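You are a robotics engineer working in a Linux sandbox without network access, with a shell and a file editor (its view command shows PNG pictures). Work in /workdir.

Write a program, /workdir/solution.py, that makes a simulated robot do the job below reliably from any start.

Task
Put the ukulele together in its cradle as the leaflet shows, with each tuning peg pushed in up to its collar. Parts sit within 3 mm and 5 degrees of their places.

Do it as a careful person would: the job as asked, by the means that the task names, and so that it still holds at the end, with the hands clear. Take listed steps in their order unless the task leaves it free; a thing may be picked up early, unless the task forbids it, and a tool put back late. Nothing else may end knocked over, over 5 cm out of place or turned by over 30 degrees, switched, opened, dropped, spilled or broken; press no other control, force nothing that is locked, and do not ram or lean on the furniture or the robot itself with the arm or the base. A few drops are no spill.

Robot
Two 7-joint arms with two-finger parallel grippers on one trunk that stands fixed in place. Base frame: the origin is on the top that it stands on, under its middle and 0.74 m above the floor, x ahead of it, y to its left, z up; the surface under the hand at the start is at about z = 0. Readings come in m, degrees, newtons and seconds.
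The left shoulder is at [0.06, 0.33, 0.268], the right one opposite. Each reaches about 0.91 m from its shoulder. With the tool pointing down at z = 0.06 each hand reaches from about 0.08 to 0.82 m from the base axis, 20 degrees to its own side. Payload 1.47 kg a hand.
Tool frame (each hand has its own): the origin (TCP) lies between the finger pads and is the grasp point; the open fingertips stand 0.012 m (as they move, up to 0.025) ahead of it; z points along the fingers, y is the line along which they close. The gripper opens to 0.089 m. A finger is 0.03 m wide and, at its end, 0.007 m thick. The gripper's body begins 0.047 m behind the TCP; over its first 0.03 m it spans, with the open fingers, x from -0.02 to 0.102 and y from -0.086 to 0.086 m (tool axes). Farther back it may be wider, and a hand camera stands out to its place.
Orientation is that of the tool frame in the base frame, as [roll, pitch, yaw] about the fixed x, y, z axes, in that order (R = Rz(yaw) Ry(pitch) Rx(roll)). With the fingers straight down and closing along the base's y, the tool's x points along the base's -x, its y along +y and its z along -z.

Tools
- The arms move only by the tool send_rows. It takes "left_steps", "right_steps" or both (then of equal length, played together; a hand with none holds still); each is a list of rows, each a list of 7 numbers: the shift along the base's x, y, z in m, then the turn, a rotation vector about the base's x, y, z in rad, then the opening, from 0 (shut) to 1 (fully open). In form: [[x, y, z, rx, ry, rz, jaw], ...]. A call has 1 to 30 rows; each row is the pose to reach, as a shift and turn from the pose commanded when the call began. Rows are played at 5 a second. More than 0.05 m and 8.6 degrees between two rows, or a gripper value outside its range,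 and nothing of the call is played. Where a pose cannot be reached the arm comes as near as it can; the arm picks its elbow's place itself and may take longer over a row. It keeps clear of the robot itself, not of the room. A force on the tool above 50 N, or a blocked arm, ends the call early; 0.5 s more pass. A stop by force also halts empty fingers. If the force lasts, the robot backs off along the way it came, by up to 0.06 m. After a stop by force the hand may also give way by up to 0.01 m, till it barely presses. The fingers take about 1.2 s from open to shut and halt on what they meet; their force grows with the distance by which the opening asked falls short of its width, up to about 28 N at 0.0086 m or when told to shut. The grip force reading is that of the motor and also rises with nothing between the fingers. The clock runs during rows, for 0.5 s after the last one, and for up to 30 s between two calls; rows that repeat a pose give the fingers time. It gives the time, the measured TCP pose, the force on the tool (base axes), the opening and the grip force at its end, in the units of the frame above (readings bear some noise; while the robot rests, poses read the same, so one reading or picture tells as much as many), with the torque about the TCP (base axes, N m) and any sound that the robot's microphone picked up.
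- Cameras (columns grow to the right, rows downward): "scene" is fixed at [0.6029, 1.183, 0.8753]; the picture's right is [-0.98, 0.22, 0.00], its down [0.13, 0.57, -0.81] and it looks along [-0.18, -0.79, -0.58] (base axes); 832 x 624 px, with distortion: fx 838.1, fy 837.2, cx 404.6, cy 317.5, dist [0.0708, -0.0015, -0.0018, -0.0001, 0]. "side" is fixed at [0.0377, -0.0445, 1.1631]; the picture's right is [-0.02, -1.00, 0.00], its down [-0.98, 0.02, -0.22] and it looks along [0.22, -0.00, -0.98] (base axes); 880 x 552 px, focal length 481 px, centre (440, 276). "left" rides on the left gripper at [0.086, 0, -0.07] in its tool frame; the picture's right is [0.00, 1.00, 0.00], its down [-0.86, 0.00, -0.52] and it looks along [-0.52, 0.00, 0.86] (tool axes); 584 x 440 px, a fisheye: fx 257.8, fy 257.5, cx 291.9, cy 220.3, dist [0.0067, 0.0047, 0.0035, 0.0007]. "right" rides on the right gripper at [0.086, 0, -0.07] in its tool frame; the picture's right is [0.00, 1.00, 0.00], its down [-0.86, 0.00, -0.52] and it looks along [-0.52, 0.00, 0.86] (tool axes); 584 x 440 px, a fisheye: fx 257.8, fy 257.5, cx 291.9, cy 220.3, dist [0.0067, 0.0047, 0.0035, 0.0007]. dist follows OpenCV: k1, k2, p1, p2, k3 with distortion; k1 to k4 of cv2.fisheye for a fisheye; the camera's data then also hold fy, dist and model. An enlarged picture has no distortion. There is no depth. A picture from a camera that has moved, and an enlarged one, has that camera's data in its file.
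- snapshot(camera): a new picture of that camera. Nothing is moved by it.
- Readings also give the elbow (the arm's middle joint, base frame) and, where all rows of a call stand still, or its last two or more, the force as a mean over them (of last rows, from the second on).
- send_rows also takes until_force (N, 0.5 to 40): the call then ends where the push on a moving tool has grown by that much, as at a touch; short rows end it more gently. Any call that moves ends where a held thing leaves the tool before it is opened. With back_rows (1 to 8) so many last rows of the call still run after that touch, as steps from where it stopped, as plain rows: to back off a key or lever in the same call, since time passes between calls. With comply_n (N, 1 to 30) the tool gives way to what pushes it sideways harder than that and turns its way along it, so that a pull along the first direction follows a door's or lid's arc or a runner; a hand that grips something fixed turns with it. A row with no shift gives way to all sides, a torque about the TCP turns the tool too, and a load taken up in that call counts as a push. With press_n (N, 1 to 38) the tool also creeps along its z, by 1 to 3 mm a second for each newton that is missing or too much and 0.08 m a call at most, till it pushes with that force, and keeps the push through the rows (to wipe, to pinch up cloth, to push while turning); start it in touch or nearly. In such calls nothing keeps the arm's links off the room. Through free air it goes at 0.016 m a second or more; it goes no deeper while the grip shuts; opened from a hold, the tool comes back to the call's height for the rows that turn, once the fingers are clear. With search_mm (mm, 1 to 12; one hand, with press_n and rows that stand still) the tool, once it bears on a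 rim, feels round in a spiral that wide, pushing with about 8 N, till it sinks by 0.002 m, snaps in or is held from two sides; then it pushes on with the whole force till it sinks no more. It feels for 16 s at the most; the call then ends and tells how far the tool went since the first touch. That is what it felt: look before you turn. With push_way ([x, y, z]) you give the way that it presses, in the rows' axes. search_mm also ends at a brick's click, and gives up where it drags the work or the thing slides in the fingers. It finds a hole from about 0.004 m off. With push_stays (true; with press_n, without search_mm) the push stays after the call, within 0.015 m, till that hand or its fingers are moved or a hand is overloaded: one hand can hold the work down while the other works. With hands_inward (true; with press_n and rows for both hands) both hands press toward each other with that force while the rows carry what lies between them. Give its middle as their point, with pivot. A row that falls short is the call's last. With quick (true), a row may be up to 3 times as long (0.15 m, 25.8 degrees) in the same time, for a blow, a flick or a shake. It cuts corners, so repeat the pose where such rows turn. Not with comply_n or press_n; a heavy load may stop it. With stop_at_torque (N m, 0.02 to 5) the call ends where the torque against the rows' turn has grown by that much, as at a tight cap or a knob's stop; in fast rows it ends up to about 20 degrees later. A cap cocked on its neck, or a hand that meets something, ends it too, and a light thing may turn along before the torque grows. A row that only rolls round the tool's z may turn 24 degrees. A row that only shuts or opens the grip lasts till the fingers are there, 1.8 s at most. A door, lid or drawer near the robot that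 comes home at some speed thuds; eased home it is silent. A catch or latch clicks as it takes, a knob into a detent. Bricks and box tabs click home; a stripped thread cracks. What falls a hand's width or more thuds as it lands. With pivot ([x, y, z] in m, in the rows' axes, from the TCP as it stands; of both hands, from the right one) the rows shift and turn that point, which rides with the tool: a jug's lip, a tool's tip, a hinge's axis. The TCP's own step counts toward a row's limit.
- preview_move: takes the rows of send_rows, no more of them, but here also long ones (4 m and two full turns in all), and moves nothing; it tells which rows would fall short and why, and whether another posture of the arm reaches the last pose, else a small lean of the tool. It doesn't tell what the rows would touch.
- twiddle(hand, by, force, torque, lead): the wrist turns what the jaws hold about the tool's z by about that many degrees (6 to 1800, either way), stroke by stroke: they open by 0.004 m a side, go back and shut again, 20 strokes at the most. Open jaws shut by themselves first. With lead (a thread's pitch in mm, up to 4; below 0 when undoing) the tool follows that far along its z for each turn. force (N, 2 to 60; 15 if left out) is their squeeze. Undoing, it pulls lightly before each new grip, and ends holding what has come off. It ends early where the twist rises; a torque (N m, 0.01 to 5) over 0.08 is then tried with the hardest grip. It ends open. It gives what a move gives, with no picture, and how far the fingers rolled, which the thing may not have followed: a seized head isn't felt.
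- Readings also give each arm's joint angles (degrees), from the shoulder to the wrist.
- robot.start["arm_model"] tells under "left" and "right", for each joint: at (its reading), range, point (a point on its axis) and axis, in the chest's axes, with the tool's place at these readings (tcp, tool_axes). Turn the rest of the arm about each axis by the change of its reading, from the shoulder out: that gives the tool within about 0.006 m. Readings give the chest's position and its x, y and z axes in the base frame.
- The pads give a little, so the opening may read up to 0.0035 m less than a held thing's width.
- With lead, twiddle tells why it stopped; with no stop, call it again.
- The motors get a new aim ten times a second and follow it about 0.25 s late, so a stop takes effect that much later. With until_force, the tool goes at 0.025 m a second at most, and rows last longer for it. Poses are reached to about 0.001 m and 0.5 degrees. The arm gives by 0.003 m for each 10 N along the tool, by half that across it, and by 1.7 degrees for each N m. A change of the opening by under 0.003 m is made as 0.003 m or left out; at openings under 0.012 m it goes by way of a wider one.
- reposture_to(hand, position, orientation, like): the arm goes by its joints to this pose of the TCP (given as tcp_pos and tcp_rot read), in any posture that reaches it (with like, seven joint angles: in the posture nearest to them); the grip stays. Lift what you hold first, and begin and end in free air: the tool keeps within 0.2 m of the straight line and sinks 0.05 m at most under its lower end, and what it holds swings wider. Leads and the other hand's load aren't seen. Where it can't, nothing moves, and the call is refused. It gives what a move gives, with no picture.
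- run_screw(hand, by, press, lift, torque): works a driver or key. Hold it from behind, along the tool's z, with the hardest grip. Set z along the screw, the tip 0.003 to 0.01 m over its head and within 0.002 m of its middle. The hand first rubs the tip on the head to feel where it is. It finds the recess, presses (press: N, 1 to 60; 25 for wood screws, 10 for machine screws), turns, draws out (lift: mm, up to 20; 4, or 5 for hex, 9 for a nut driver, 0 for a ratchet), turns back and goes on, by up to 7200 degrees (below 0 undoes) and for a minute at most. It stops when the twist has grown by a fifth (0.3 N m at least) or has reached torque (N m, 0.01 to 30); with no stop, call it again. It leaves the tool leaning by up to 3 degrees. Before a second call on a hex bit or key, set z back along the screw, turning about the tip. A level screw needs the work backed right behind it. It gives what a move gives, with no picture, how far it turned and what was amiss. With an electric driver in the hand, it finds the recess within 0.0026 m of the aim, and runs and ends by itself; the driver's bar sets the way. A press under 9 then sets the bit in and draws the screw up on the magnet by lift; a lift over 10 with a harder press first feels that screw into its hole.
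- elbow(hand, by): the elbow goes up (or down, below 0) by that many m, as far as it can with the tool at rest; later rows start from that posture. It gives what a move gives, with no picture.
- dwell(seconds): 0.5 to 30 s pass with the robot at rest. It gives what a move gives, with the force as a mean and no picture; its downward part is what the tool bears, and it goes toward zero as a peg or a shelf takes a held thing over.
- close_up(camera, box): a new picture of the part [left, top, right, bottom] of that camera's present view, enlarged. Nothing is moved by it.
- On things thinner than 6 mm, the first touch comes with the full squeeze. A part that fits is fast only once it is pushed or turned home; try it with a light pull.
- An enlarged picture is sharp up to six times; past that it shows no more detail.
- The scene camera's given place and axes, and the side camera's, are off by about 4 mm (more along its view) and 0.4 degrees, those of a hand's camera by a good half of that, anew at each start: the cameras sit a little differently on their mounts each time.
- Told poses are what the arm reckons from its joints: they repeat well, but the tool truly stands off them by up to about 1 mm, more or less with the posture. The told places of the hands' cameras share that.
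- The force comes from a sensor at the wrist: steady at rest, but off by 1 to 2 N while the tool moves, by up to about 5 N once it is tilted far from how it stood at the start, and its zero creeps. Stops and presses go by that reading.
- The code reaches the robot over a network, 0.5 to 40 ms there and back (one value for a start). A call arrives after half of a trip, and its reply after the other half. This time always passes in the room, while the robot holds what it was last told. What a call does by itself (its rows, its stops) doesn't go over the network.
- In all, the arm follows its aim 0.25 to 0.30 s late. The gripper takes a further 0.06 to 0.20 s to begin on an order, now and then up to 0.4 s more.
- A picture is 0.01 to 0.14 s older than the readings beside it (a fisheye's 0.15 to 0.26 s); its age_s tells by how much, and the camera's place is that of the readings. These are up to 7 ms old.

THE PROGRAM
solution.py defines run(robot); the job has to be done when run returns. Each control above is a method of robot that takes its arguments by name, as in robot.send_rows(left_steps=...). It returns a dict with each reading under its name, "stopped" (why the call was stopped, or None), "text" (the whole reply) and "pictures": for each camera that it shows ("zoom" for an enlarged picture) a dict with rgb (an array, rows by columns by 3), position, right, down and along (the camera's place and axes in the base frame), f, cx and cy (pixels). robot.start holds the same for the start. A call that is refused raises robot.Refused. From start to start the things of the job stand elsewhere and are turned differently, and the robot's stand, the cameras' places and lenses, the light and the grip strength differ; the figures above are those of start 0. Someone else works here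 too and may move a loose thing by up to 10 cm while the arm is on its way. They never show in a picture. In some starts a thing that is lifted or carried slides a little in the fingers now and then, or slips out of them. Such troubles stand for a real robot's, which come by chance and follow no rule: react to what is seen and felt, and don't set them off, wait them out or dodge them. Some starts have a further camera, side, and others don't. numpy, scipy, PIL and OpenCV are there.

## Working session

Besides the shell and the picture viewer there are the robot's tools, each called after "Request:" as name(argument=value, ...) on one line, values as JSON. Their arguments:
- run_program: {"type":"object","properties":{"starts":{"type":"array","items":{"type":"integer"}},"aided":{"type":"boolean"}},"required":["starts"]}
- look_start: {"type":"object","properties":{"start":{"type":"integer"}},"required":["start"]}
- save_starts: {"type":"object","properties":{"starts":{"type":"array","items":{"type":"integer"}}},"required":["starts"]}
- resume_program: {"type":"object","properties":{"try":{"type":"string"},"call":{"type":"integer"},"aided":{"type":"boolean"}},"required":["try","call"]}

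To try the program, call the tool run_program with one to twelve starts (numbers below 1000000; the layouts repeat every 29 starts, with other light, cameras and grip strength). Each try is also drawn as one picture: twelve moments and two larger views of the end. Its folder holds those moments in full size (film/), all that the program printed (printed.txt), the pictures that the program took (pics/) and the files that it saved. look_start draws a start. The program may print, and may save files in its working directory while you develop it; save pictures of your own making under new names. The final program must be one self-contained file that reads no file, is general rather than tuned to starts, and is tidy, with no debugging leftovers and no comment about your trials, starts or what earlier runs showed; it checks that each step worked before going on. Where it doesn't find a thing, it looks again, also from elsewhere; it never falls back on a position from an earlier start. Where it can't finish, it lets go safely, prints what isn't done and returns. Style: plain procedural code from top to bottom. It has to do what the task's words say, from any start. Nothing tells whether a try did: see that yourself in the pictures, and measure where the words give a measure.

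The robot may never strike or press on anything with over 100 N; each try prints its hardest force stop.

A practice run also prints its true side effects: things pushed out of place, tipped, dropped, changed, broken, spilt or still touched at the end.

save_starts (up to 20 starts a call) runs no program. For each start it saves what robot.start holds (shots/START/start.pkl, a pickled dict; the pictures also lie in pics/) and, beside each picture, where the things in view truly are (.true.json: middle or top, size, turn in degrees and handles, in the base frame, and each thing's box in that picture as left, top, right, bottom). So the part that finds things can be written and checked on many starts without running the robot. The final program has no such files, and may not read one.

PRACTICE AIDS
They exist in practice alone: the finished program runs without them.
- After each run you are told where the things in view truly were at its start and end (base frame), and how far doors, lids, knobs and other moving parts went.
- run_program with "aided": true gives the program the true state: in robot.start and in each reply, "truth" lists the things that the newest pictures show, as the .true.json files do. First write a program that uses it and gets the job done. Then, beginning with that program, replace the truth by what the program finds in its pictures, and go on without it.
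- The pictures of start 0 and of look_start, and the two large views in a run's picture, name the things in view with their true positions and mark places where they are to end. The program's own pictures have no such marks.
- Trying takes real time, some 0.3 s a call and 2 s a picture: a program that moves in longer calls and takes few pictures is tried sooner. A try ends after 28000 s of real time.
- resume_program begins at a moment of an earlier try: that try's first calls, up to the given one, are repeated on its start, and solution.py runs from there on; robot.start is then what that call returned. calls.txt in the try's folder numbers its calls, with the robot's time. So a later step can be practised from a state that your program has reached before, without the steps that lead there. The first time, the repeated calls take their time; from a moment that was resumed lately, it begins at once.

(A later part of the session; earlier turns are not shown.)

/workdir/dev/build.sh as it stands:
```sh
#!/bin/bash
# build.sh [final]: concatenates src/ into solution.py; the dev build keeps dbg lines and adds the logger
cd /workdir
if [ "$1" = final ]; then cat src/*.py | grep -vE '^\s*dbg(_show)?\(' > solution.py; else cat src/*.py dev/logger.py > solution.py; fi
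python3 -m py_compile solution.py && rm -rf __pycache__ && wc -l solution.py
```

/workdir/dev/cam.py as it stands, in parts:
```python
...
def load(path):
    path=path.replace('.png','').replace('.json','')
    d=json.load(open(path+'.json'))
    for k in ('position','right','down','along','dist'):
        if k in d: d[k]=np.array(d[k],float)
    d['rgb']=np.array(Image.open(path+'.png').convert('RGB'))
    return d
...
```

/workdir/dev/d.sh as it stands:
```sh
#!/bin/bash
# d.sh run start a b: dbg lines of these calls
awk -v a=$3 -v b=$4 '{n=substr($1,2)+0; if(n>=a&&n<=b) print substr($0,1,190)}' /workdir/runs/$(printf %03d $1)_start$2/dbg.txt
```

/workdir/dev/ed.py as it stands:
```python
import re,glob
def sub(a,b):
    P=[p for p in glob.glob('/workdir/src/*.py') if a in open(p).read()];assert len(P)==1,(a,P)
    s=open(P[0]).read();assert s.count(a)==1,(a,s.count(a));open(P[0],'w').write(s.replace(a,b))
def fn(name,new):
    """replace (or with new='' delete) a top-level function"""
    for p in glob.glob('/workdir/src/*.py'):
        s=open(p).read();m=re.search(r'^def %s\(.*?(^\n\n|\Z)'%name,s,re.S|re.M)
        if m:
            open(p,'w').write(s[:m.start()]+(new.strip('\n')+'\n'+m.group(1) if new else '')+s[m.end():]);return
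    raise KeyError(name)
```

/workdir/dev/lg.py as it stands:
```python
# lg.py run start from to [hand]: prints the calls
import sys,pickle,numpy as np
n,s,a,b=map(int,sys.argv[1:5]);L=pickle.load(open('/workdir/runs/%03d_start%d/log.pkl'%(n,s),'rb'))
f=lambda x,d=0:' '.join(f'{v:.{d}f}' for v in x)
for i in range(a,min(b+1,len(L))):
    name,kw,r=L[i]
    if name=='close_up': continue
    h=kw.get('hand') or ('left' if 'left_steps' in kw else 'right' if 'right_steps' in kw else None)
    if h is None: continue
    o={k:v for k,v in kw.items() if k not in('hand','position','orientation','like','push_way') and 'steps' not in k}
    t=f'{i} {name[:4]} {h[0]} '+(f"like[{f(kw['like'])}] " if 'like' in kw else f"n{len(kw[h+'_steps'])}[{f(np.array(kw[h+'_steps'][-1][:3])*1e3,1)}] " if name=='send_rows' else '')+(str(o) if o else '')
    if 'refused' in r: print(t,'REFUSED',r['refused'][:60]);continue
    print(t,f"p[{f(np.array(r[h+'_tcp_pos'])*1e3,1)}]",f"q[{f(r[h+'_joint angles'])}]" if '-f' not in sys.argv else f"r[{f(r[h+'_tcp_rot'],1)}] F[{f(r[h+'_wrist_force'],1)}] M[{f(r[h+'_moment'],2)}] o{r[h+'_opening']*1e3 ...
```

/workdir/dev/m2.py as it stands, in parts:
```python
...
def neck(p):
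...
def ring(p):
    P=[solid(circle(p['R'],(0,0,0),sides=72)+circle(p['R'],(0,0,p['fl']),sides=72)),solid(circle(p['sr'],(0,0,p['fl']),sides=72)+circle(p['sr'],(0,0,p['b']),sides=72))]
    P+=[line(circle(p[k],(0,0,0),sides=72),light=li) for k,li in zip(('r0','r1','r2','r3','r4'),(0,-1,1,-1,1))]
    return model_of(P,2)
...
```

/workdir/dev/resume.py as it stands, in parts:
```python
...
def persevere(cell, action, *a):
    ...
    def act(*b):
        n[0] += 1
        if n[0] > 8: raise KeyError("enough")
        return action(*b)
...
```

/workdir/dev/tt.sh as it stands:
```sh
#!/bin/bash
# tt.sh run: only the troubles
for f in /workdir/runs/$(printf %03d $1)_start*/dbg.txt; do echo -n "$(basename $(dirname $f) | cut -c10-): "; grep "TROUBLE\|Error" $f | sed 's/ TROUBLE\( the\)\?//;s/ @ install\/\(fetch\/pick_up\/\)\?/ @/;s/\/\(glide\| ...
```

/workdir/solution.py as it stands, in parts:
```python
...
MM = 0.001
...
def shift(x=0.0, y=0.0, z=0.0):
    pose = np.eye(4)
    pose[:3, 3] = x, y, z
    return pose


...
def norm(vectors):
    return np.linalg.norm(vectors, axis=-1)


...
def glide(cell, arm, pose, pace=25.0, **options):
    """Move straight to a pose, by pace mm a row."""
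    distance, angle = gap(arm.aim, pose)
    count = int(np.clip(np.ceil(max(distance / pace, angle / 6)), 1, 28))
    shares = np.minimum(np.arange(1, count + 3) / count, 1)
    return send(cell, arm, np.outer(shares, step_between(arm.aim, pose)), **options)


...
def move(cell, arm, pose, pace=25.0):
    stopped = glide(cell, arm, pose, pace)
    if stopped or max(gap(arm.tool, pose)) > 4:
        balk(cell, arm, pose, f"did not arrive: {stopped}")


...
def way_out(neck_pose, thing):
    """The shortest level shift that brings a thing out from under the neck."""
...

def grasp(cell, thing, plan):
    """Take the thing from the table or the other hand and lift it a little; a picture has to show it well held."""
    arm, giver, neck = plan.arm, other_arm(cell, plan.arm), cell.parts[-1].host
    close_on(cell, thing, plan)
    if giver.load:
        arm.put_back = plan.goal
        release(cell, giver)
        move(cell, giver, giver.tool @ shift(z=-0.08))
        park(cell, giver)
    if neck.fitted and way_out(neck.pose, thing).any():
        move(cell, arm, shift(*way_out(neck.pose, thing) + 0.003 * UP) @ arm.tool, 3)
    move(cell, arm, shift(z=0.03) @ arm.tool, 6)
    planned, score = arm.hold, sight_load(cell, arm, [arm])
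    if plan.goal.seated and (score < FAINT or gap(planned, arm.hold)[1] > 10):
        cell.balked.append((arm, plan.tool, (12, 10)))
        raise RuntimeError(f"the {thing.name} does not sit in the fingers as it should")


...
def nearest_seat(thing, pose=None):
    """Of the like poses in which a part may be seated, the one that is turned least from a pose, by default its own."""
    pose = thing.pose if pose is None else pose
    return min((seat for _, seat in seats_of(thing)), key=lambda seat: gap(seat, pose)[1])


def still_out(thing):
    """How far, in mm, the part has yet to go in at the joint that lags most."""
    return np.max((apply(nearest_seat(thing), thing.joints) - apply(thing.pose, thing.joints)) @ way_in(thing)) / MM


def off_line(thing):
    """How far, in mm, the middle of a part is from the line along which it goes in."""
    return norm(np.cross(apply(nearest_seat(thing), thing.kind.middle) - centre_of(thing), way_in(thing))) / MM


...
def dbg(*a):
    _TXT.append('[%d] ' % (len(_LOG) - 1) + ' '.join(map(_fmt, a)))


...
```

```bash
cd /workdir/dev; ./tt.sh 42 | cut -c1-1500; grep -n "RESULT\|examined\|TROUBLE" ../runs/042_start348/dbg.txt | cut -d: -f2- | cut -c1-150 | head -90; tail -1 ../runs/042_start*/dbg.txt | grep real
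```

```text
342: 
344: [1181] peg slipped out of the fingers @install/fetch/pick_up/grasp/move;
348: [145] fingers missed the brace @install/fetch/pick_up/grasp/close_on/shut_on;[157] brace is not where it was seen @install/fetch/pick_up/inspect/locate;[534] saddle is not home @install;[1171] right arm has no clear way @install/start_peg/stand_against/travel/fly/route;[1497] rosette does not go in @install/centre_over;[1554] rosette is not home @install;[1637] rosette slipped out of the fingers @install/bring_to_seat/move;2x[1716] rosette is not home @install;[2001] rosette slipped out of the fingers @install/bring_to_seat/move;3x[2086] rosette is not home @install;4x[2541]re is no grip on the saddle @install/fetch/pick_up/drag_clear;[2860] saddle is not home @install;10x[2963] fretboard does not go in @install/lower_in;
351: 
353: [1188] peg does not go in @install/start_peg;
358: [1093] right arm has no clear way @install/stand_clear/park/fly/route;
366: [1122] right arm has no clear way @install/stand_clear/park/fly/route;
368: 2x[449] fingers met something beside the bridge @install/fetch/pick_up/grasp/close_on/shut_on;[488] bridge slipped out of the fingers @install/bring_to_seat/step_aside/travel/fly/swing;[547] bridge slipped out of the fingers @install/fetch/pick_up/hand_over/travel/fly/rise;[729] left arm has no clear way @install/fetch/pick_up/inspect/step_aside/travel/fly/route;
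[145] TROUBLE the fingers missed the brace @ install/install/fetch/pick_up/grasp/close_on/shut_on
[157] TROUBLE the brace is not where it was seen @ install/install/fetch/pick_up/inspect/locate/miss
[216] RESULT brace -0.38 [0.08 -0.21 -0.46 1.08 -0.07 -0.21]
[296] RESULT neck -0.22 [0.38 -0.07 -0.23 0.15 0.06 -0.05]
[344] RESULT soundboard -0.34 [0.16 0.16 -0.44 0.08 0.02 -0.12]
[446] RESULT rosette -0.7 [0.41 0.02 -0.73 -0.03 0.05 -0.26]
[489] RESULT bridge -0.2 [0.07 -0.22 -0.25 -0.43 -0.11 0.37]
[534] RESULT saddle 1.77 [0.05 0.07 0.84 -0.35 2.92 -0.17]
[534] TROUBLE the saddle is not home @ install/install
[551] examined saddle True 0.38 [-0.34 0.02 0.3 -0.96 0.25 0.06]
[553] RESULT saddle 0.38 [-0.34 0.02 0.3 -0.96 0.25 0.06]
[565] examined rosette True -0.16 [-0.34 0.08 -0.54 -0.62 -0.71 -0.21]
[565] examined bridge True 1.35 [0.08 -0.47 0.99 -1.55 0.7 0.55]
[565] examined saddle True 0.33 [-0.35 -0.03 0.15 2.43 -0.58 -0.04]
[609] RESULT string guide -0.08 [0.44 -0.24 -0.19 1.49 -0.41 -0.95]
[655] RESULT fretboard 0.54 [-0.4 -0.25 0.5 0.0 -0.05 0.04]
[807] examined peg True 0.06 [-0.05 0.54 -0.7 -0.94 -0.22 -0.41]
[807] RESULT peg 0.06 [-0.05 0.54 -0.7 -0.94 -0.22 -0.41]
[992] examined peg True 0.2 [-0.19 0.38 -0.5 0.77 0.67 -1.5]
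[992] RESULT peg 0.2 [-0.19 0.38 -0.5 0.77 0.67 -1.5]
[1117] examined peg True 0.04 [-0.04 -0.29 -0.9 -0.5 0.07 0.45]
[1117] RESULT peg 0.04 [-0.04 -0.29 -0.9 -0.5 0.07 0.45]
[1171] TROUBLE the right arm has no clear way @ install/install/start_peg/stand_against/travel/fly/route/balk
[1320] examined peg True -0.02 [0.02 0.05 -0.64 -0.34 0.26 0.62]
[1320] RESULT peg -0.02 [0.02 0.05 -0.64 -0.34 0.26 0.62]
[1335] examined string guide True -0.55 [0.85 0.17 -0.58 0.05 -0.1 -0.01]
[1360] examined peg True -0.14 [0.14 0.42 -0.82 -0.83 -0.32 -0.35]
[1360] examined peg True 0.05 [-0.03 0.44 -0.86 0.53 -1.72 -1.55]
[1360] examined peg True -0.07 [0.07 -0.11 -0.32 -0.37 -0.18 0.52]
[1360] examined peg True -0.04 [0.05 -0.19 -0.34 -0.29 -0.76 0.59]
[1375] examined string guide True -0.4 [0.48 0.13 -0.47 -0.4 -0.24 -0.27]
[1390] examined fretboard True 0.17 [-0.55 -0.09 0.09 0.62 0.08 0.39]
[1402] examined rosette False 7.62 [12.46 -4.26 7.54 0.16 -0.12 -0.15]
[1402] examined bridge True 0.13 [-0.4 0.19 -0.61 -0.23 -1.51 -0.12]
[1402] examined saddle True 0.88 [0.97 -0.18 0.49 1.54 1.17 0.51]
[1497] TROUBLE the rosette does not go in @ install/install/centre_over
[1554] RESULT rosette 3.39 [0.18 -0.12 2.99 -0.39 -1.03 0.39]
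[1554] TROUBLE the rosette is not home @ install/install
[1571] examined rosette False 3.47 [0.44 -0.05 3.13 0.33 -0.88 0.24]
[1637] TROUBLE the rosette slipped out of the fingers @ install/install/bring_to_seat/move/glide/send/take_readings
[1716] RESULT rosette 3.95 [-0.5 -1.03 2.56 -2.48 2.43 -0.03]
[1716] TROUBLE the rosette is not home @ install/install
[1733] examined rosette False 4.41 [0.04 -0.87 3.11 -1.78 2.82 -0.11]
[1831] RESULT rosette 13.5 [4.77 -4.04 8.7 -8.04 -8.61 -0.04]
[1831] TROUBLE the rosette is not home @ install/install
[1890] RESULT rosette 1.3 [-0.47 1.3 0.17 3.14 0.89 -0.13]
[1904] examined peg False -18.14 [18.15 5.58 1.23 -0.91 0.39 -1.04]
[1904] examined peg True -0.01 [0.03 0.53 -0.84 0.84 -1.92 -1.49]
[1904] examined peg True -0.02 [0.02 -0.16 -0.12 -0.24 -0.15 0.48]
[1904] examined peg True 0.0 [0.0 -0.25 -0.17 -0.39 -0.52 0.51]
[1920] examined string guide True 0.11 [0.37 -0.5 0.03 2.08 -0.27 0.23]
[1935] examined fretboard False 6.44 [0.39 -3.6 4.38 0.81 2.33 3.64]
[1947] examined rosette False 1.94 [-0.97 1.35 0.65 3.46 1.15 -0.05]
[1947] examined bridge False 5.2 [9.66 0.87 3.38 -0.67 -3.66 -6.15]
[1947] examined saddle False 6.42 [13.68 -2.73 5.69 2.13 -2.43 -8.53]
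[1959] examined rosette False 1.65 [0.75 1.06 0.3 3.42 1.37 0.35]
[2001] TROUBLE the rosette slipped out of the fingers @ install/install/bring_to_seat/move/glide/send/take_readings
[2086] RESULT rosette 1.64 [-2.32 0.29 0.81 2.75 -0.27 -0.46]
[2086] TROUBLE the rosette is not home @ install/install
[2103] examined rosette False 2.08 [0.55 0.62 1.08 2.9 -0.65 -1.45]
[2186] RESULT rosette 1.94 [-0.11 0.45 0.87 2.25 1.54 0.0]
[2186] TROUBLE the rosette is not home @ install/install
[2203] examined rosette False 2.65 [0.78 1.37 1.38 3.04 1.44 0.52]
[2279] RESULT rosette 2.49 [-0.67 0.85 1.67 2.03 0.81 -0.53]
[2279] TROUBLE the rosette is not home @ install/install
[2296] examined rosette False 1.91 [0.4 1.24 0.96 2.66 0.62 0.0]
[2368] RESULT rosette 1.25 [-2.77 0.3 0.48 1.44 -1.37 -0.21]
[2531] RESULT bridge -0.36 [-0.07 -0.19 -0.44 0.08 0.15 -0.22]
[2541] TROUBLE there is no grip on the saddle @ install/install/fetch/pick_up/drag_clear/miss
[2568] TROUBLE there is no grip on the saddle @ install/install/fetch/pick_up/drag_clear/miss
[2594] TROUBLE there is no grip on the saddle @ install/install/fetch/pick_up/drag_clear/miss
[2620] TROUBLE there is no grip on the saddle @ install/install/fetch/pick_up/drag_clear/miss
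[2860] RESULT saddle 1.67 [0.28 -0.13 1.65 1.32 0.04 0.12]
[2860] TROUBLE the saddle is not home @ install/install
[2877] examined saddle True 0.49 [0.21 -0.14 0.41 1.69 0.21 0.07]
[2879] RESULT saddle 0.49 [0.21 -0.14 0.41 1.69 0.21 0.07]
[2963] TROUBLE the fretboard does not go in @ install/install/lower_in
[3055] TROUBLE the fretboard does not go in @ install/install/lower_in
[3157] TROUBLE the fretboard does not go in @ install/install/lower_in
[3249] TROUBLE the fretboard does not go in @ install/install/lower_in
[3339] TROUBLE the fretboard does not go in @ install/install/lower_in
[3443] TROUBLE the fretboard does not go in @ install/install/lower_in
[3542] TROUBLE the fretboard does not go in @ install/install/lower_in
[3641] TROUBLE the fretboard does not go in @ install/install/lower_in
[3733] TROUBLE the fretboard does not go in @ install/install/lower_in
[3828] TROUBLE the fretboard does not go in @ install/install/lower_intail: option used in invalid context -- 1
```

View /workdir/runs/042_start348/film.png

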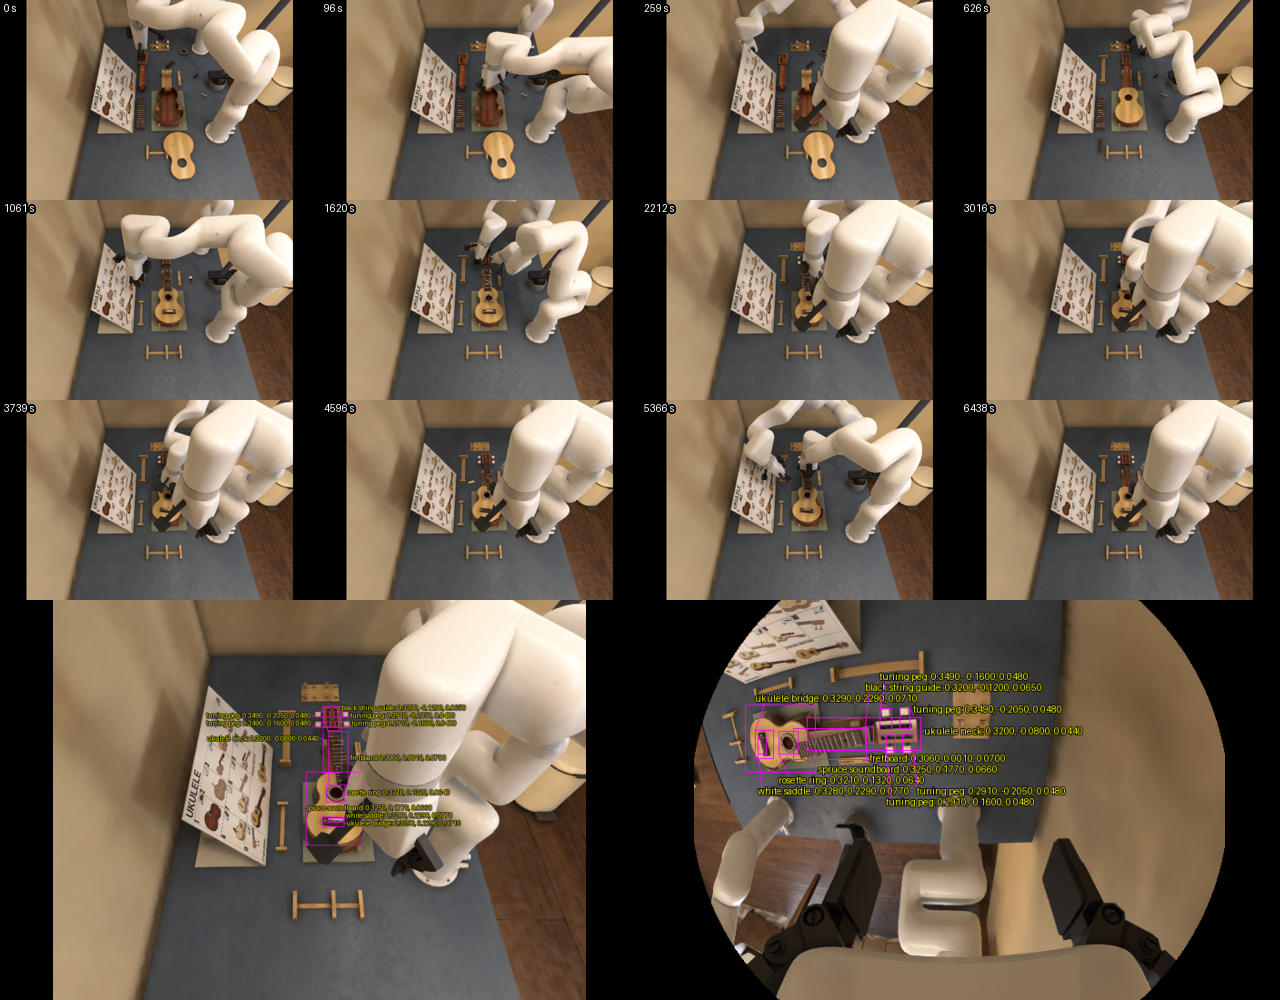

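```bash
cd /workdir/dev; ./d.sh 42 348 400 446 | grep -v "every row" | cut -c1-170; echo ....; ./d.sh 42 348 1395 1900 | grep -v "every row\|resting" | cut -c1-170
```

```text
[403] sight 1 [0.87 0.87] host [-0.39 -0.3 0.09 0.1 0.01 0.01] part [0.27 -0.33 0.13 0.03 0.0 0.01]
[411] sight 2 [0.82 0.87] host [0.1 -0.52 -0.2 0.02 0.01 0.01] part [-0.03 -0.13 -0.06 -0.05 -0.05 -0.02]
[414] sight 2 [0.82 0.86] host [0.09 0.39 0.0 -0.01 -0.01 0.01] part [-0.11 0.23 -0.11 0.03 0.03 0.0]
[417] sight 2 [0.83 0.87] host [0.08 -0.1 0.19 0.02 0.02 -0.01] part [0.2 -0.09 0.37 -0.05 -0.02 0.02]
[442] centred 25 [-0.11 0.08 5.23 -0.07 0.02 -0.07]
[446] sight 2 [0.82 0.91] host [0.0 -0.16 -0.17 0.0 0.01 -0.01] part [-0.11 0.11 -0.12 0.05 -0.06 -0.2]
[446] RESULT rosette -0.7 [0.41 0.02 -0.73 -0.03 0.05 -0.26]
[446] plan bridge left True 4.26 1.36 24 33.0 [0.0 0.0 19.25][180.0 0.0 180.0] [-8.0 14.0 -2.0 138.0 1.0 28.0 -100.0]
....
[1402] sight 3 [0.87 0.85] host [-0.08 0.35 0.22 0.04 0.22 0.36] part [-2.65 13.61 8.29 -0.86 0.61 0.42]
[1402] examined rosette False 7.62 [12.46 -4.26 7.54 0.16 -0.12 -0.15]
[1402] sight 3 [0.88 0.56] host [0.02 0.0 0.02 0.0 0.04 -0.0] part [-0.45 0.52 -1.31 1.14 -2.11 -0.6]
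[1402] examined bridge True 0.13 [-0.4 0.19 -0.61 -0.23 -1.51 -0.12]
[1402] sight 3 [0.56 0.84] host [-0.0 0.0 -0.0 0.01 -0.01 0.0] part [0.45 0.17 -0.97 0.24 -0.42 -0.04]
[1402] examined saddle True 0.88 [0.97 -0.18 0.49 1.54 1.17 0.51]
[1402] plan rosette right True 2.82 0.0 57.8 66.8 [0.0 0.0 15.24][180.0 0.0 180.0] [61.0 24.0 0.0 110.0 0.0 47.0 32.0]
[1410] locate rosette 0.95 [315.95 148.94 74.31][-0.1 0.03 119.45] moved [0.47 0.44]
[1410] plan rosette right True 2.35 0.0 57.8 66.8 [0.0 0.0 15.24][180.0 0.0 180.0] [63.0 23.0 -1.0 110.0 1.0 46.0 32.0]
[1416] grasped 57.3 57.8 [-0.2 0.2 0.0]
[1422] grasped 57.5 57.8 [-0.3 0.0 0.0]
[1428] grasped 58.0 57.8 [0.0 0.1 0.0]
[1434] grasped 57.3 57.8 [-0.3 -0.1 0.0]
[1440] grasped 57.5 57.8 [-0.2 0.2 0.2]
[1446] grasped 58.0 57.8 [-0.3 0.1 -0.1]
[1452] grasped 56.8 57.8 [0.1 0.0 0.1]
[1454] held 0.91 [0.6 0.01 -0.02 0.18 -0.07 0.0]
[1459] sight 1 [0.2 0.88] host [-0.48 -1.95 0.42 0.02 -0.06 -0.38] part [-0.55 -1.5 -0.25 -0.03 0.0 -0.07]
[1465] sight 2 [0.28 0.88] host [0.51 3.26 1.66 -0.05 -0.04 0.05] part [-0.04 0.21 0.35 0.16 0.1 -0.0]
[1468] sight 2 [0.23 0.88] host [-0.11 -0.32 0.26 -0.01 -0.01 0.08] part [-0.09 -0.23 -0.2 -0.02 -0.05 -0.04]
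[1469] SAYS stopped in row 7 (right hand): touch
[1471] sight 2 [0.23 0.88] host [0.17 0.16 0.8 -0.03 -0.1 -0.06] part [0.34 0.24 -0.2 -0.81 -0.1 0.03]
[1497] centred 26 [-0.0 -0.19 8.42 0.09 -0.12 -0.14]
[1497] TROUBLE the rosette does not go in @ install/install/centre_over
[1504] SAYS stopped in row 21 (right hand): touch
[1509] plan rosette right True 2.77 0.0 57.8 66.8 [0.0 0.0 15.24][180.0 0.0 -0.0] [62.0 23.0 0.0 110.0 -0.0 47.0 8.0]
[1517] locate rosette 0.93 [314.94 148.84 78.37][1.09 3.4 -147.83] moved [2.05 3.42]
[1517] plan rosette right True 2.42 0.0 57.8 66.8 [0.0 0.0 15.24][180.0 0.0 -0.0] [60.0 22.0 3.0 113.0 -5.0 43.0 12.0]
[1523] grasped 56.8 57.8 [-0.3 0.0 -0.1]
[1525] held 0.93 [-0.29 0.21 0.64 0.27 -0.13 -0.0]
[1530] sight 1 [0.41 0.85] host [2.11 -1.02 0.4 -0.03 -0.03 -0.69] part [-0.82 0.42 -0.34 0.06 -0.02 0.02]
[1536] sight 2 [0.26 0.86] host [0.2 -0.2 -0.06 0.04 0.19 0.65] part [-0.24 0.15 0.11 -0.14 -0.04 0.01]
[1539] sight 2 [0.29 0.86] host [0.21 -0.26 0.08 0.05 0.16 0.6] part [0.01 -0.25 0.15 0.07 -0.01 0.0]
[1542] sight 2 [0.29 0.86] host [-0.12 -1.93 0.02 -0.01 -0.04 -0.41] part [0.17 0.04 -0.33 0.07 0.01 -0.02]
[1550] centred 8 [-0.06 0.01 5.73 0.22 -0.44 -0.06]
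[1554] sight 2 [0.26 0.91] host [0.72 0.59 0.48 -0.06 -0.1 -0.46] part [0.16 0.19 3.26 0.85 0.17 0.45]
[1554] RESULT rosette 3.39 [0.18 -0.12 2.99 -0.39 -1.03 0.39]
[1554] TROUBLE the rosette is not home @ install/install
[1571] sight 3 [0.28 0.88] host [-3.1 0.8 1.15 -0.05 0.0 -0.04] part [-0.1 0.25 0.14 -0.23 0.7 -0.14]
[1571] examined rosette False 3.47 [0.44 -0.05 3.13 0.33 -0.88 0.24]
[1573] plan rosette right True 3.37 0.35 57.8 66.8 [0.0 0.0 15.99][180.0 0.0 180.0] [61.0 22.0 -1.0 113.0 1.0 45.0 -60.0]
[1581] locate rosette 0.81 [320.54 135.85 71.13][-1.0 -1.16 99.26] moved [0.54 2.73]
[1581] plan rosette right True 3.1 0.35 57.8 66.8 [0.0 0.0 15.99][180.0 0.0 180.0] [59.0 21.0 2.0 114.0 -1.0 43.0 -60.0]
[1587] grasped 57.5 57.8 [-0.6 0.5 2.7]
[1593] grasped 58.0 57.8 [0.1 -0.5 2.8]
[1599] grasped 57.5 57.8 [0.3 0.7 2.4]
[1605] grasped 57.5 57.8 [0.1 -0.5 2.8]
[1611] grasped 57.3 57.8 [-0.6 0.2 2.7]
[1617] grasped 58.0 57.8 [-0.5 0.2 2.4]
[1623] grasped 57.5 57.8 [-0.2 -0.1 2.6]
[1629] grasped 56.8 57.8 [-0.6 0.4 2.6]
[1631] held 0.92 [-1.1 -0.79 0.87 0.03 -0.62 0.02]
[1636] sight 1 [0.37 0.86] host [-0.66 -2.54 -0.01 -0.01 -0.04 -0.46] part [0.14 -0.71 -0.36 0.08 -0.07 0.02]
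[1637] SAYS stopped in row 5 (right hand): the held thing left the tool
[1637] TROUBLE the rosette slipped out of the fingers @ install/install/bring_to_seat/move/glide/send/take_readings
[1652] still there? 0.29 [50.59 21.91]
[1652] found rosette [(0.85, [329.0, 134.0, 73.0]), (0.2, [316.0, 12.0, 71.0]), (0.16, [315.0, 42.0, 74.0])]
[1652] plan rosette right True 4.35 0.25 57.8 66.8 [5.0 -0.0 15.24][180.0 0.0 -0.0] [74.0 19.0 -8.0 120.0 -32.0 37.0 84.0]
[1660] locate rosette 0.95 [326.89 134.28 77.36][-3.45 -22.32 8.47] moved [0.83 0.56]
[1660] plan rosette right True 3.93 0.25 57.8 66.8 [5.0 -0.0 15.24][180.0 0.0 -0.0] [71.0 19.0 -6.0 120.0 -33.0 36.0 84.0]
[1666] grasped 57.5 57.8 [-0.1 -0.1 1.8]
[1672] grasped 58.0 57.8 [-1.1 0.1 3.4]
[1678] grasped 56.8 57.8 [-0.2 1.6 2.0]
[1680] held 0.96 [-0.58 0.53 -0.78 0.9 -2.7 -0.08]
[1685] sight 1 [0.27 0.86] host [1.63 -0.04 0.62 -0.1 0.05 0.02] part [-1.14 -0.73 -0.68 0.12 -0.03 -0.23]
[1691] sight 2 [0.26 0.87] host [5.69 -2.97 0.08 0.02 -0.02 0.02] part [0.05 -0.12 0.2 -0.1 -0.01 -0.01]
[1694] sight 2 [0.23 0.86] host [-1.16 0.95 -0.92 -0.01 0.04 -0.13] part [-0.05 0.4 0.3 0.04 0.02 0.05]
[1695] SAYS stopped in row 10 (right hand): touch
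[1697] sight 2 [0.32 0.87] host [5.85 -2.81 -0.56 -0.07 0.02 -0.09] part [-0.04 -0.29 -0.54 0.04 0.04 -0.05]
[1712] centred 15 [0.14 -0.1 7.42 -0.13 0.1 -0.17]
[1716] sight 2 [0.26 0.89] host [2.25 -2.01 0.96 0.02 -0.19 0.39] part [0.9 0.59 1.14 0.54 -3.55 0.14]
[1716] RESULT rosette 3.95 [-0.5 -1.03 2.56 -2.48 2.43 -0.03]
[1716] TROUBLE the rosette is not home @ install/install
[1733] sight 3 [0.29 0.86] host [-1.25 1.2 0.37 0.06 -0.0 -0.75] part [-0.53 0.21 0.55 -0.78 0.13 -0.1]
[1733] examined rosette False 4.41 [0.04 -0.87 3.11 -1.78 2.82 -0.11]
[1735] plan rosette right True 4.65 0.35 57.8 66.8 [0.0 0.0 15.99][180.0 0.0 180.0] [61.0 21.0 0.0 114.0 -5.0 43.0 104.0]
[1743] locate rosette 0.9 [320.62 133.41 70.05][-2.4 2.84 138.98] moved [0.63 2.15]
[1743] plan rosette right True 5.41 0.6 57.8 61.8 [-5.0 0.0 15.99][180.0 0.0 -0.0] [63.0 21.0 -2.0 114.0 -4.0 43.0 -120.0]
[1751] locate rosette 0.88 [321.31 133.32 69.67][-2.65 2.49 138.04] moved [0.8 1.03]
[1751] plan rosette right True 5.22 0.6 57.8 61.8 [-5.0 0.0 15.99][180.0 0.0 -0.0] [65.0 21.0 -4.0 115.0 -3.0 42.0 -120.0]
[1757] grasped 57.5 57.8 [0.4 0.4 4.5]
[1763] grasped 57.3 57.8 [-0.9 -0.2 5.0]
[1769] grasped 58.0 57.8 [-0.9 0.4 5.8]
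[1775] grasped 57.3 57.8 [-0.7 -1.0 6.3]
[1781] grasped 58.0 57.8 [-0.3 1.2 3.7]
[1787] grasped 57.5 57.8 [-0.6 -0.5 4.7]
[1793] grasped 57.3 57.8 [-0.5 1.0 3.8]
[1799] grasped 58.0 57.8 [-0.6 -0.3 4.6]
[1805] grasped 56.8 57.8 [-0.6 0.1 5.4]
[1807] held 0.93 [-2.01 -0.28 -0.05 -0.04 0.77 -0.04]
[1812] sight 1 [0.32 0.89] host [2.92 1.11 0.06 -0.0 -0.04 -0.24] part [-1.41 -0.7 -0.12 -0.03 0.02 -0.13]
[1818] sight 2 [0.28 0.88] host [0.41 1.3 0.32 -0.15 -0.02 -0.54] part [0.02 0.37 0.6 0.06 0.05 0.06]
[1821] sight 2 [0.27 0.88] host [0.63 1.19 0.23 -0.05 0.01 -0.25] part [0.35 -0.08 -0.31 -0.02 -0.09 0.05]
[1824] sight 2 [0.25 0.88] host [-1.24 1.11 -0.29 0.1 -0.06 -0.04] part [-0.44 0.03 -0.04 0.04 0.01 0.0]
[1827] centred 3 [0.05 0.03 6.66 0.02 0.07 0.0]
[1831] sight 2 [0.3 0.56] host [-0.77 -0.45 -0.04 0.12 -0.19 -0.43] part [1.15 -6.15 8.05 -11.68 -1.75 -0.02]
[1831] RESULT rosette 13.5 [4.77 -4.04 8.7 -8.04 -8.61 -0.04]
[1831] TROUBLE the rosette is not home @ install/install
[1836] plan rosette right True 3.27 0.0 57.8 66.8 [0.0 0.0 15.24][180.0 0.0 180.0] [61.0 27.0 2.0 102.0 -9.0 61.0 -28.0]
[1844] locate rosette 0.94 [322.13 126.78 76.88][-10.06 -9.97 -37.27] moved [1.07 2.4]
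[1844] plan rosette right True 2.87 0.0 57.8 66.8 [0.0 0.0 15.24][180.0 0.0 180.0] [62.0 29.0 2.0 99.0 -10.0 64.0 -28.0]
[1850] grasped 56.8 57.8 [-0.2 0.0 2.1]
[1852] held 0.91 [0.24 -0.26 0.08 3.57 0.85 -0.02]
[1857] sight 1 [0.33 0.86] host [1.1 -1.67 1.02 -0.13 0.03 -0.38] part [-0.13 -0.12 0.18 -0.04 0.07 -0.01]
[1863] sight 2 [0.35 0.85] host [-0.67 1.18 0.88 -0.12 0.02 -0.96] part [0.06 0.02 -0.09 -0.06 -0.03 -0.01]
[1866] sight 2 [0.36 0.86] host [-1.08 -0.23 0.14 -0.09 0.02 -0.19] part [-0.16 0.62 0.4 0.05 0.08 0.01]
[1869] sight 2 [0.31 0.86] host [0.37 -0.2 1.1 -0.07 -0.11 -0.23] part [0.14 -0.47 0.27 -0.04 0.01 0.02]
[1886] centred 17 [-0.03 0.05 6.67 -0.13 -0.13 0.08]
[1890] sight 2 [0.29 0.9] host [0.0 0.95 0.96 0.0 -0.15 0.32] part [1.28 0.53 -0.51 1.28 -2.93 -0.19]
[1890] RESULT rosette 1.3 [-0.47 1.3 0.17 3.14 0.89 -0.13]
```

```bash
cd /workdir/dev; python3 show.py 42 348:1402r,1554r,1571r
```

```text
(no output)
```

View /workdir/tmp/a.png

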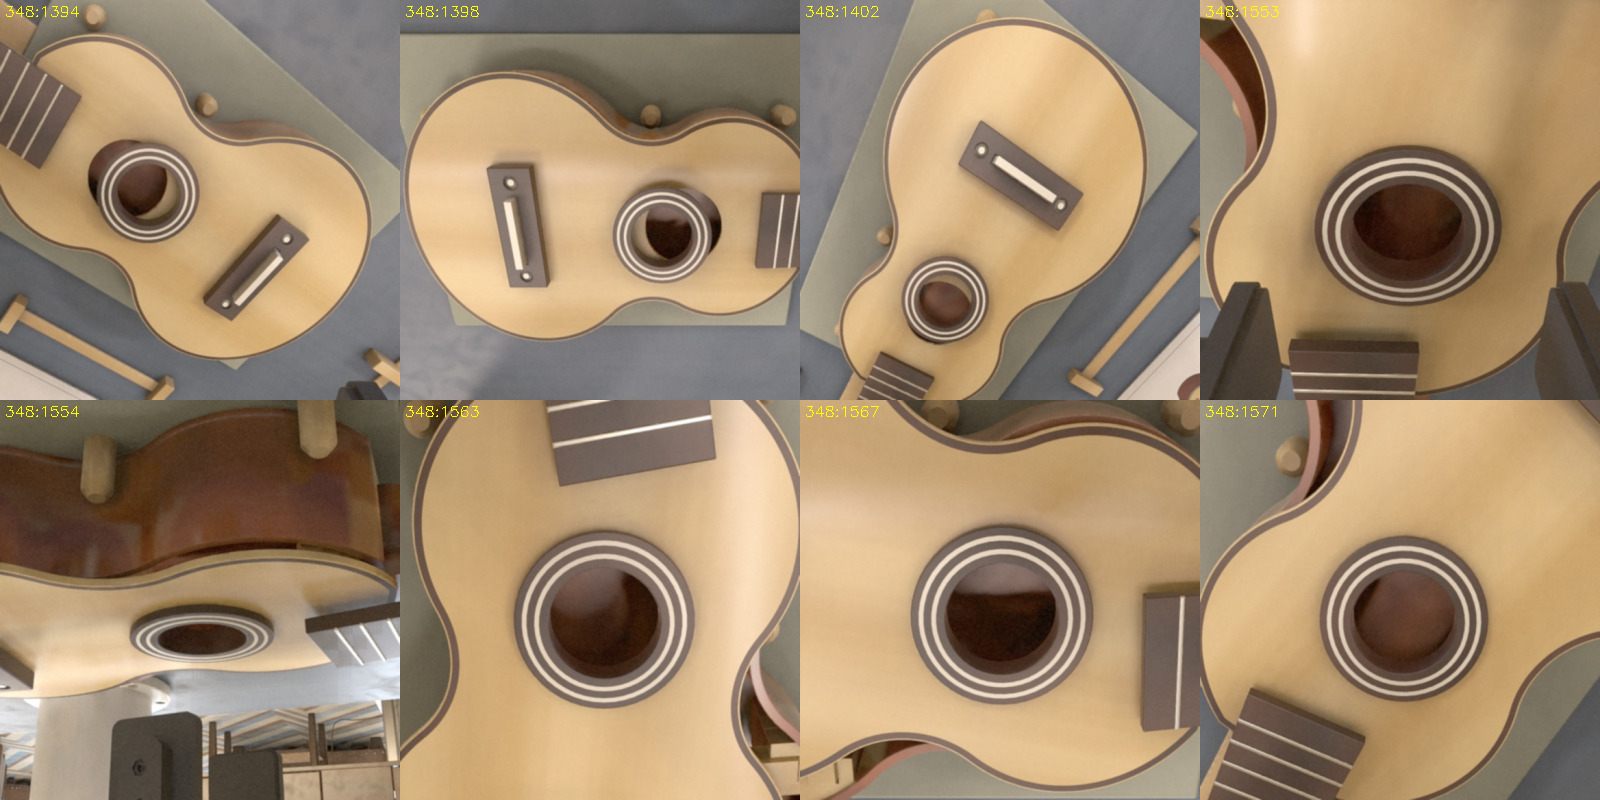

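```bash
cd /workdir/dev; sed -i "s/^for i,/for i,/" lg.py; python3 - <<'E'
import pickle,numpy as np
L=pickle.load(open('/workdir/runs/042_start348/log.pkl','rb'))
for i in list(range(1410,1424))+list(range(1446,1460)):
    n,k,r=L[i]
    if 'right_tcp_pos' in r and n!='close_up': print(i,n[:5],(np.array(r['right_tcp_pos'])*1e3).round(1),r['right_tcp_rot'],r['right_wrist_force'],round(r['right_opening']*1e3,1),r.get('stopped'))
    else: print(i,n)
E
python3 show.py 42 348:1410r,1454r,1459r,1465r
```

```text
1410 close_up
1411 send_ [316.5 149.1 145.5] [-179.9, 0.3, 29.6] [-0.2, 0.0, -0.2] 66.8 None
1412 preview_move
1413 send_ [315.5 148.6 111.4] [179.9, -0.2, 29.6] [-0.2, 0.0, -0.3] 66.8 None
1414 send_ [316.  148.8  89.3] [179.9, -0.2, 29.6] [-0.2, 0.3, -0.2] 66.8 None
1415 send_ [316.  148.8  89.3] [179.9, -0.2, 29.6] [-0.3, 0.1, 0.1] 57.3 None
1416 send_ [316.  148.8  89.3] [179.9, -0.2, 29.6] [-0.2, 0.2, 0.0] 57.3 None
1417 send_ [316.  148.8  89.3] [179.9, -0.2, 29.6] [-0.2, 0.2, -0.1] 67.3 None
1418 preview_move
1419 send_ [315.7 148.9 111.9] [179.9, -0.2, 37.1] [-0.4, 0.4, -0.3] 67.3 None
1420 send_ [316.2 149.6  89.2] [179.9, -0.2, 37.1] [-0.3, 0.1, -0.2] 67.3 None
1421 send_ [316.3 149.6  89.3] [179.9, -0.3, 37.1] [-0.2, 0.1, -0.2] 57.5 None
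1422 send_ [316.3 149.6  89.3] [179.9, -0.3, 37.1] [-0.3, 0.0, 0.0] 57.5 None
1423 send_ [316.3 149.6  89.3] [179.9, -0.3, 37.0] [-0.2, 0.2, 0.0] 66.8 None
1446 send_ [315.6 149.4  89.6] [179.9, -0.1, 40.7] [-0.3, 0.1, -0.1] 58.0 None
1447 send_ [315.6 149.4  89.6] [179.9, -0.1, 40.7] [-0.3, 0.2, -0.1] 66.8 None
1448 preview_move
1449 send_ [316.3 148.8 111.2] [179.9, -0.1, 31.4] [-0.2, 0.2, -0.4] 66.8 None
1450 send_ [315.6 148.1  89.7] [179.9, -0.1, 31.5] [-0.1, 0.1, -0.2] 66.8 None
1451 send_ [315.7 148.1  89.9] [179.9, -0.1, 31.5] [-0.1, -0.2, 0.1] 56.8 None
1452 send_ [315.7 148.1  89.9] [179.9, -0.1, 31.5] [0.1, 0.0, 0.1] 56.8 None
1453 send_ [315.8 148.4 120.2] [179.9, -0.1, 31.5] [-0.2, 0.1, -1.5] 56.8 None
1454 close_up
1455 send_ [316.3 148.5 144.5] [179.9, -0.1, 31.5] [-0.1, 0.3, -1.2] 56.8 None
1456 repos [249.3 128.3 144.4] [179.6, 0.1, -82.4] [-0.2, 0.2, -0.4] 56.8 None
1457 dwell [249.5 128.5 144.5] [179.6, 0.1, -82.3] [-0.2, 0.3, -0.2] 56.8 None
1458 send_ [249.4 128.5 144.4] [179.6, 0.1, -82.8] [0.0, 0.4, -0.5] 56.8 None
1459 close_up
```

View /workdir/tmp/a.png

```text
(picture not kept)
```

```bash
cd /workdir/dev; ./d.sh 42 348 344 402 | grep -v "every row\|resting" | cut -c1-150; grep "heard" ../runs/042_start348/dbg.txt | head; cat > e1.py <<'E'
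from ed import *
sub('''def grasp(cell, thing, plan):''','''def slide_free(cell, arm, ring):
    """A rosette that lies half over its hole may cling to the soundboard; slide it over the hole before lifting it."""
    way = (nearest_seat(ring) - ring.pose)[:3, 3] * [1, 1, 0]
    if norm(way) < 0.05 and still_out(ring) < ring.depth + 3:
        dbg("before", arm.force, way / MM, still_out(ring))
        glide(cell, arm, shift(*way) @ arm.tool, 1, until_force=12)
        dbg("slid", arm.force, off_line(ring))
        for _ in range(3): glide(cell, arm, shift(z=0.002) @ arm.aim); dbg("lifted", arm.force)


def grasp(cell, thing, plan):''')
sub('''    if neck.fitted and way_out(neck.pose, thing).any():
        move(''','''    if thing.name == "rosette":
        slide_free(cell, arm, thing)
    if neck.fitted and way_out(neck.pose, thing).any():
        move(''')
E
python3 e1.py; python3 resume.py 42 348 1402 1; sed -i 's/if n\[0\] > 8: raise/if n[0] > 1: raise/' ../solution.py
```

```text
[344] sight 2 [0.81 0.91] host [0.1 -0.06 -0.11 -0.01 0.02 -0.02] part [-0.01 -0.13 -0.27 0.06 0.08 -0.01]
[344] RESULT soundboard -0.34 [0.16 0.16 -0.44 0.08 0.02 -0.12]
[344] plan rosette left True 5.24 0.85 57.8 66.8 [-0.19 0.0 17.03][180.0 15.0 180.0] [73.0 55.0 3.0 67.0 8.0 68.0 48.0]
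[354] locate rosette 0.88 [186.18 -296.44 10.91][-0.03 -0.04 -1.0] moved [1.69 1.3]
[354] plan rosette left True 4.56 0.85 57.8 66.8 [-0.19 0.0 17.03][180.0 15.0 180.0] [71.0 55.0 6.0 66.0 7.0 68.0 48.0]
[360] grasped 57.3 57.8 [0.4 -0.2 0.4]
[366] grasped 57.5 57.8 [0.6 0.2 0.4]
[372] grasped 58.0 57.8 [0.5 -0.2 0.0]
[378] grasped 57.3 57.8 [0.5 -0.2 0.9]
[384] grasped 57.5 57.8 [0.7 -0.2 0.2]
[390] grasped 58.0 57.8 [0.5 -0.1 0.3]
[396] grasped 56.8 57.8 [0.5 -0.1 0.2]
[398] held 0.91 [-0.67 0.73 0.24 -0.11 0.02 0.12]
[2388] SAYS heard: thud
2615 solution.py
resume call 1399 state 1402
```

Request:
resume_program(try="runs/042_start348", call=1399)

```text
start 348: the program ran to its end; ended at 2435 s after 147 calls; force stops 0; side effects: none; picture: runs/043_start348/film.png
truly, at the start (base frame, m): spruce brace middle [0.685, -0.192, 0.008], turned -144.0 degrees; ukulele neck middle [0.475, -0.097, 0.03], turned -90.0 degrees; spruce soundboard middle [0.273, 0.451, 0.022], turned 96.0 degrees; rosette ring middle [0.187, -0.296, 0.006], turned 147.0 degrees; ukulele bridge middle [0.288, -0.179, 0.005], turned -45.0 degrees; fretboard middle [0.48, 0.209, 0.017], turned -90.0 degrees; white saddle middle [0.095, 0.086, 0.008], turned -119.0 degrees; black string guide middle [0.126, -0.068, 0.008], turned 131.0 degrees; tuning peg middle [0.317, -0.348, 0.011], turned -85.0 degrees; tuning peg middle [0.394, -0.332, 0.02], turned -90.0 degrees; tuning peg middle [0.314, -0.389, 0.02], turned -87.0 degrees; tuning peg middle [0.394, -0.388, 0.02], turned -90.0 degrees; leaflet middle [0.617, 0.118, 0.133], turned -90.0 degrees; ukulele body middle [0.32, 0.18, 0.034], turned -90.0 degrees
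truly, at the end (base frame, m): spruce brace middle [0.321, 0.2, 0.052], turned -90.0 degrees; ukulele neck middle [0.322, -0.077, 0.044], turned -90.0 degrees; spruce soundboard middle [0.32, 0.18, 0.062], turned -90.0 degrees; rosette ring middle [0.32, 0.135, 0.061], turned 5.0 degrees; ukulele bridge middle [0.32, 0.232, 0.068], turned 91.0 degrees; fretboard middle [0.321, -0.011, 0.066], turned -90.0 degrees; white saddle middle [0.321, 0.232, 0.074], turned -89.0 degrees; black string guide middle [0.321, -0.116, 0.065], turned 90.0 degrees; tuning peg middle [0.365, -0.189, 0.006], turned 92.0 degrees; tuning peg middle [0.293, -0.202, 0.048], turned -90.0 degrees; tuning peg middle [0.351, -0.157, 0.048], turned 91.0 degrees; tuning peg middle [0.293, -0.157, 0.048], turned -90.0 degrees
The ukulele is assembled.
```

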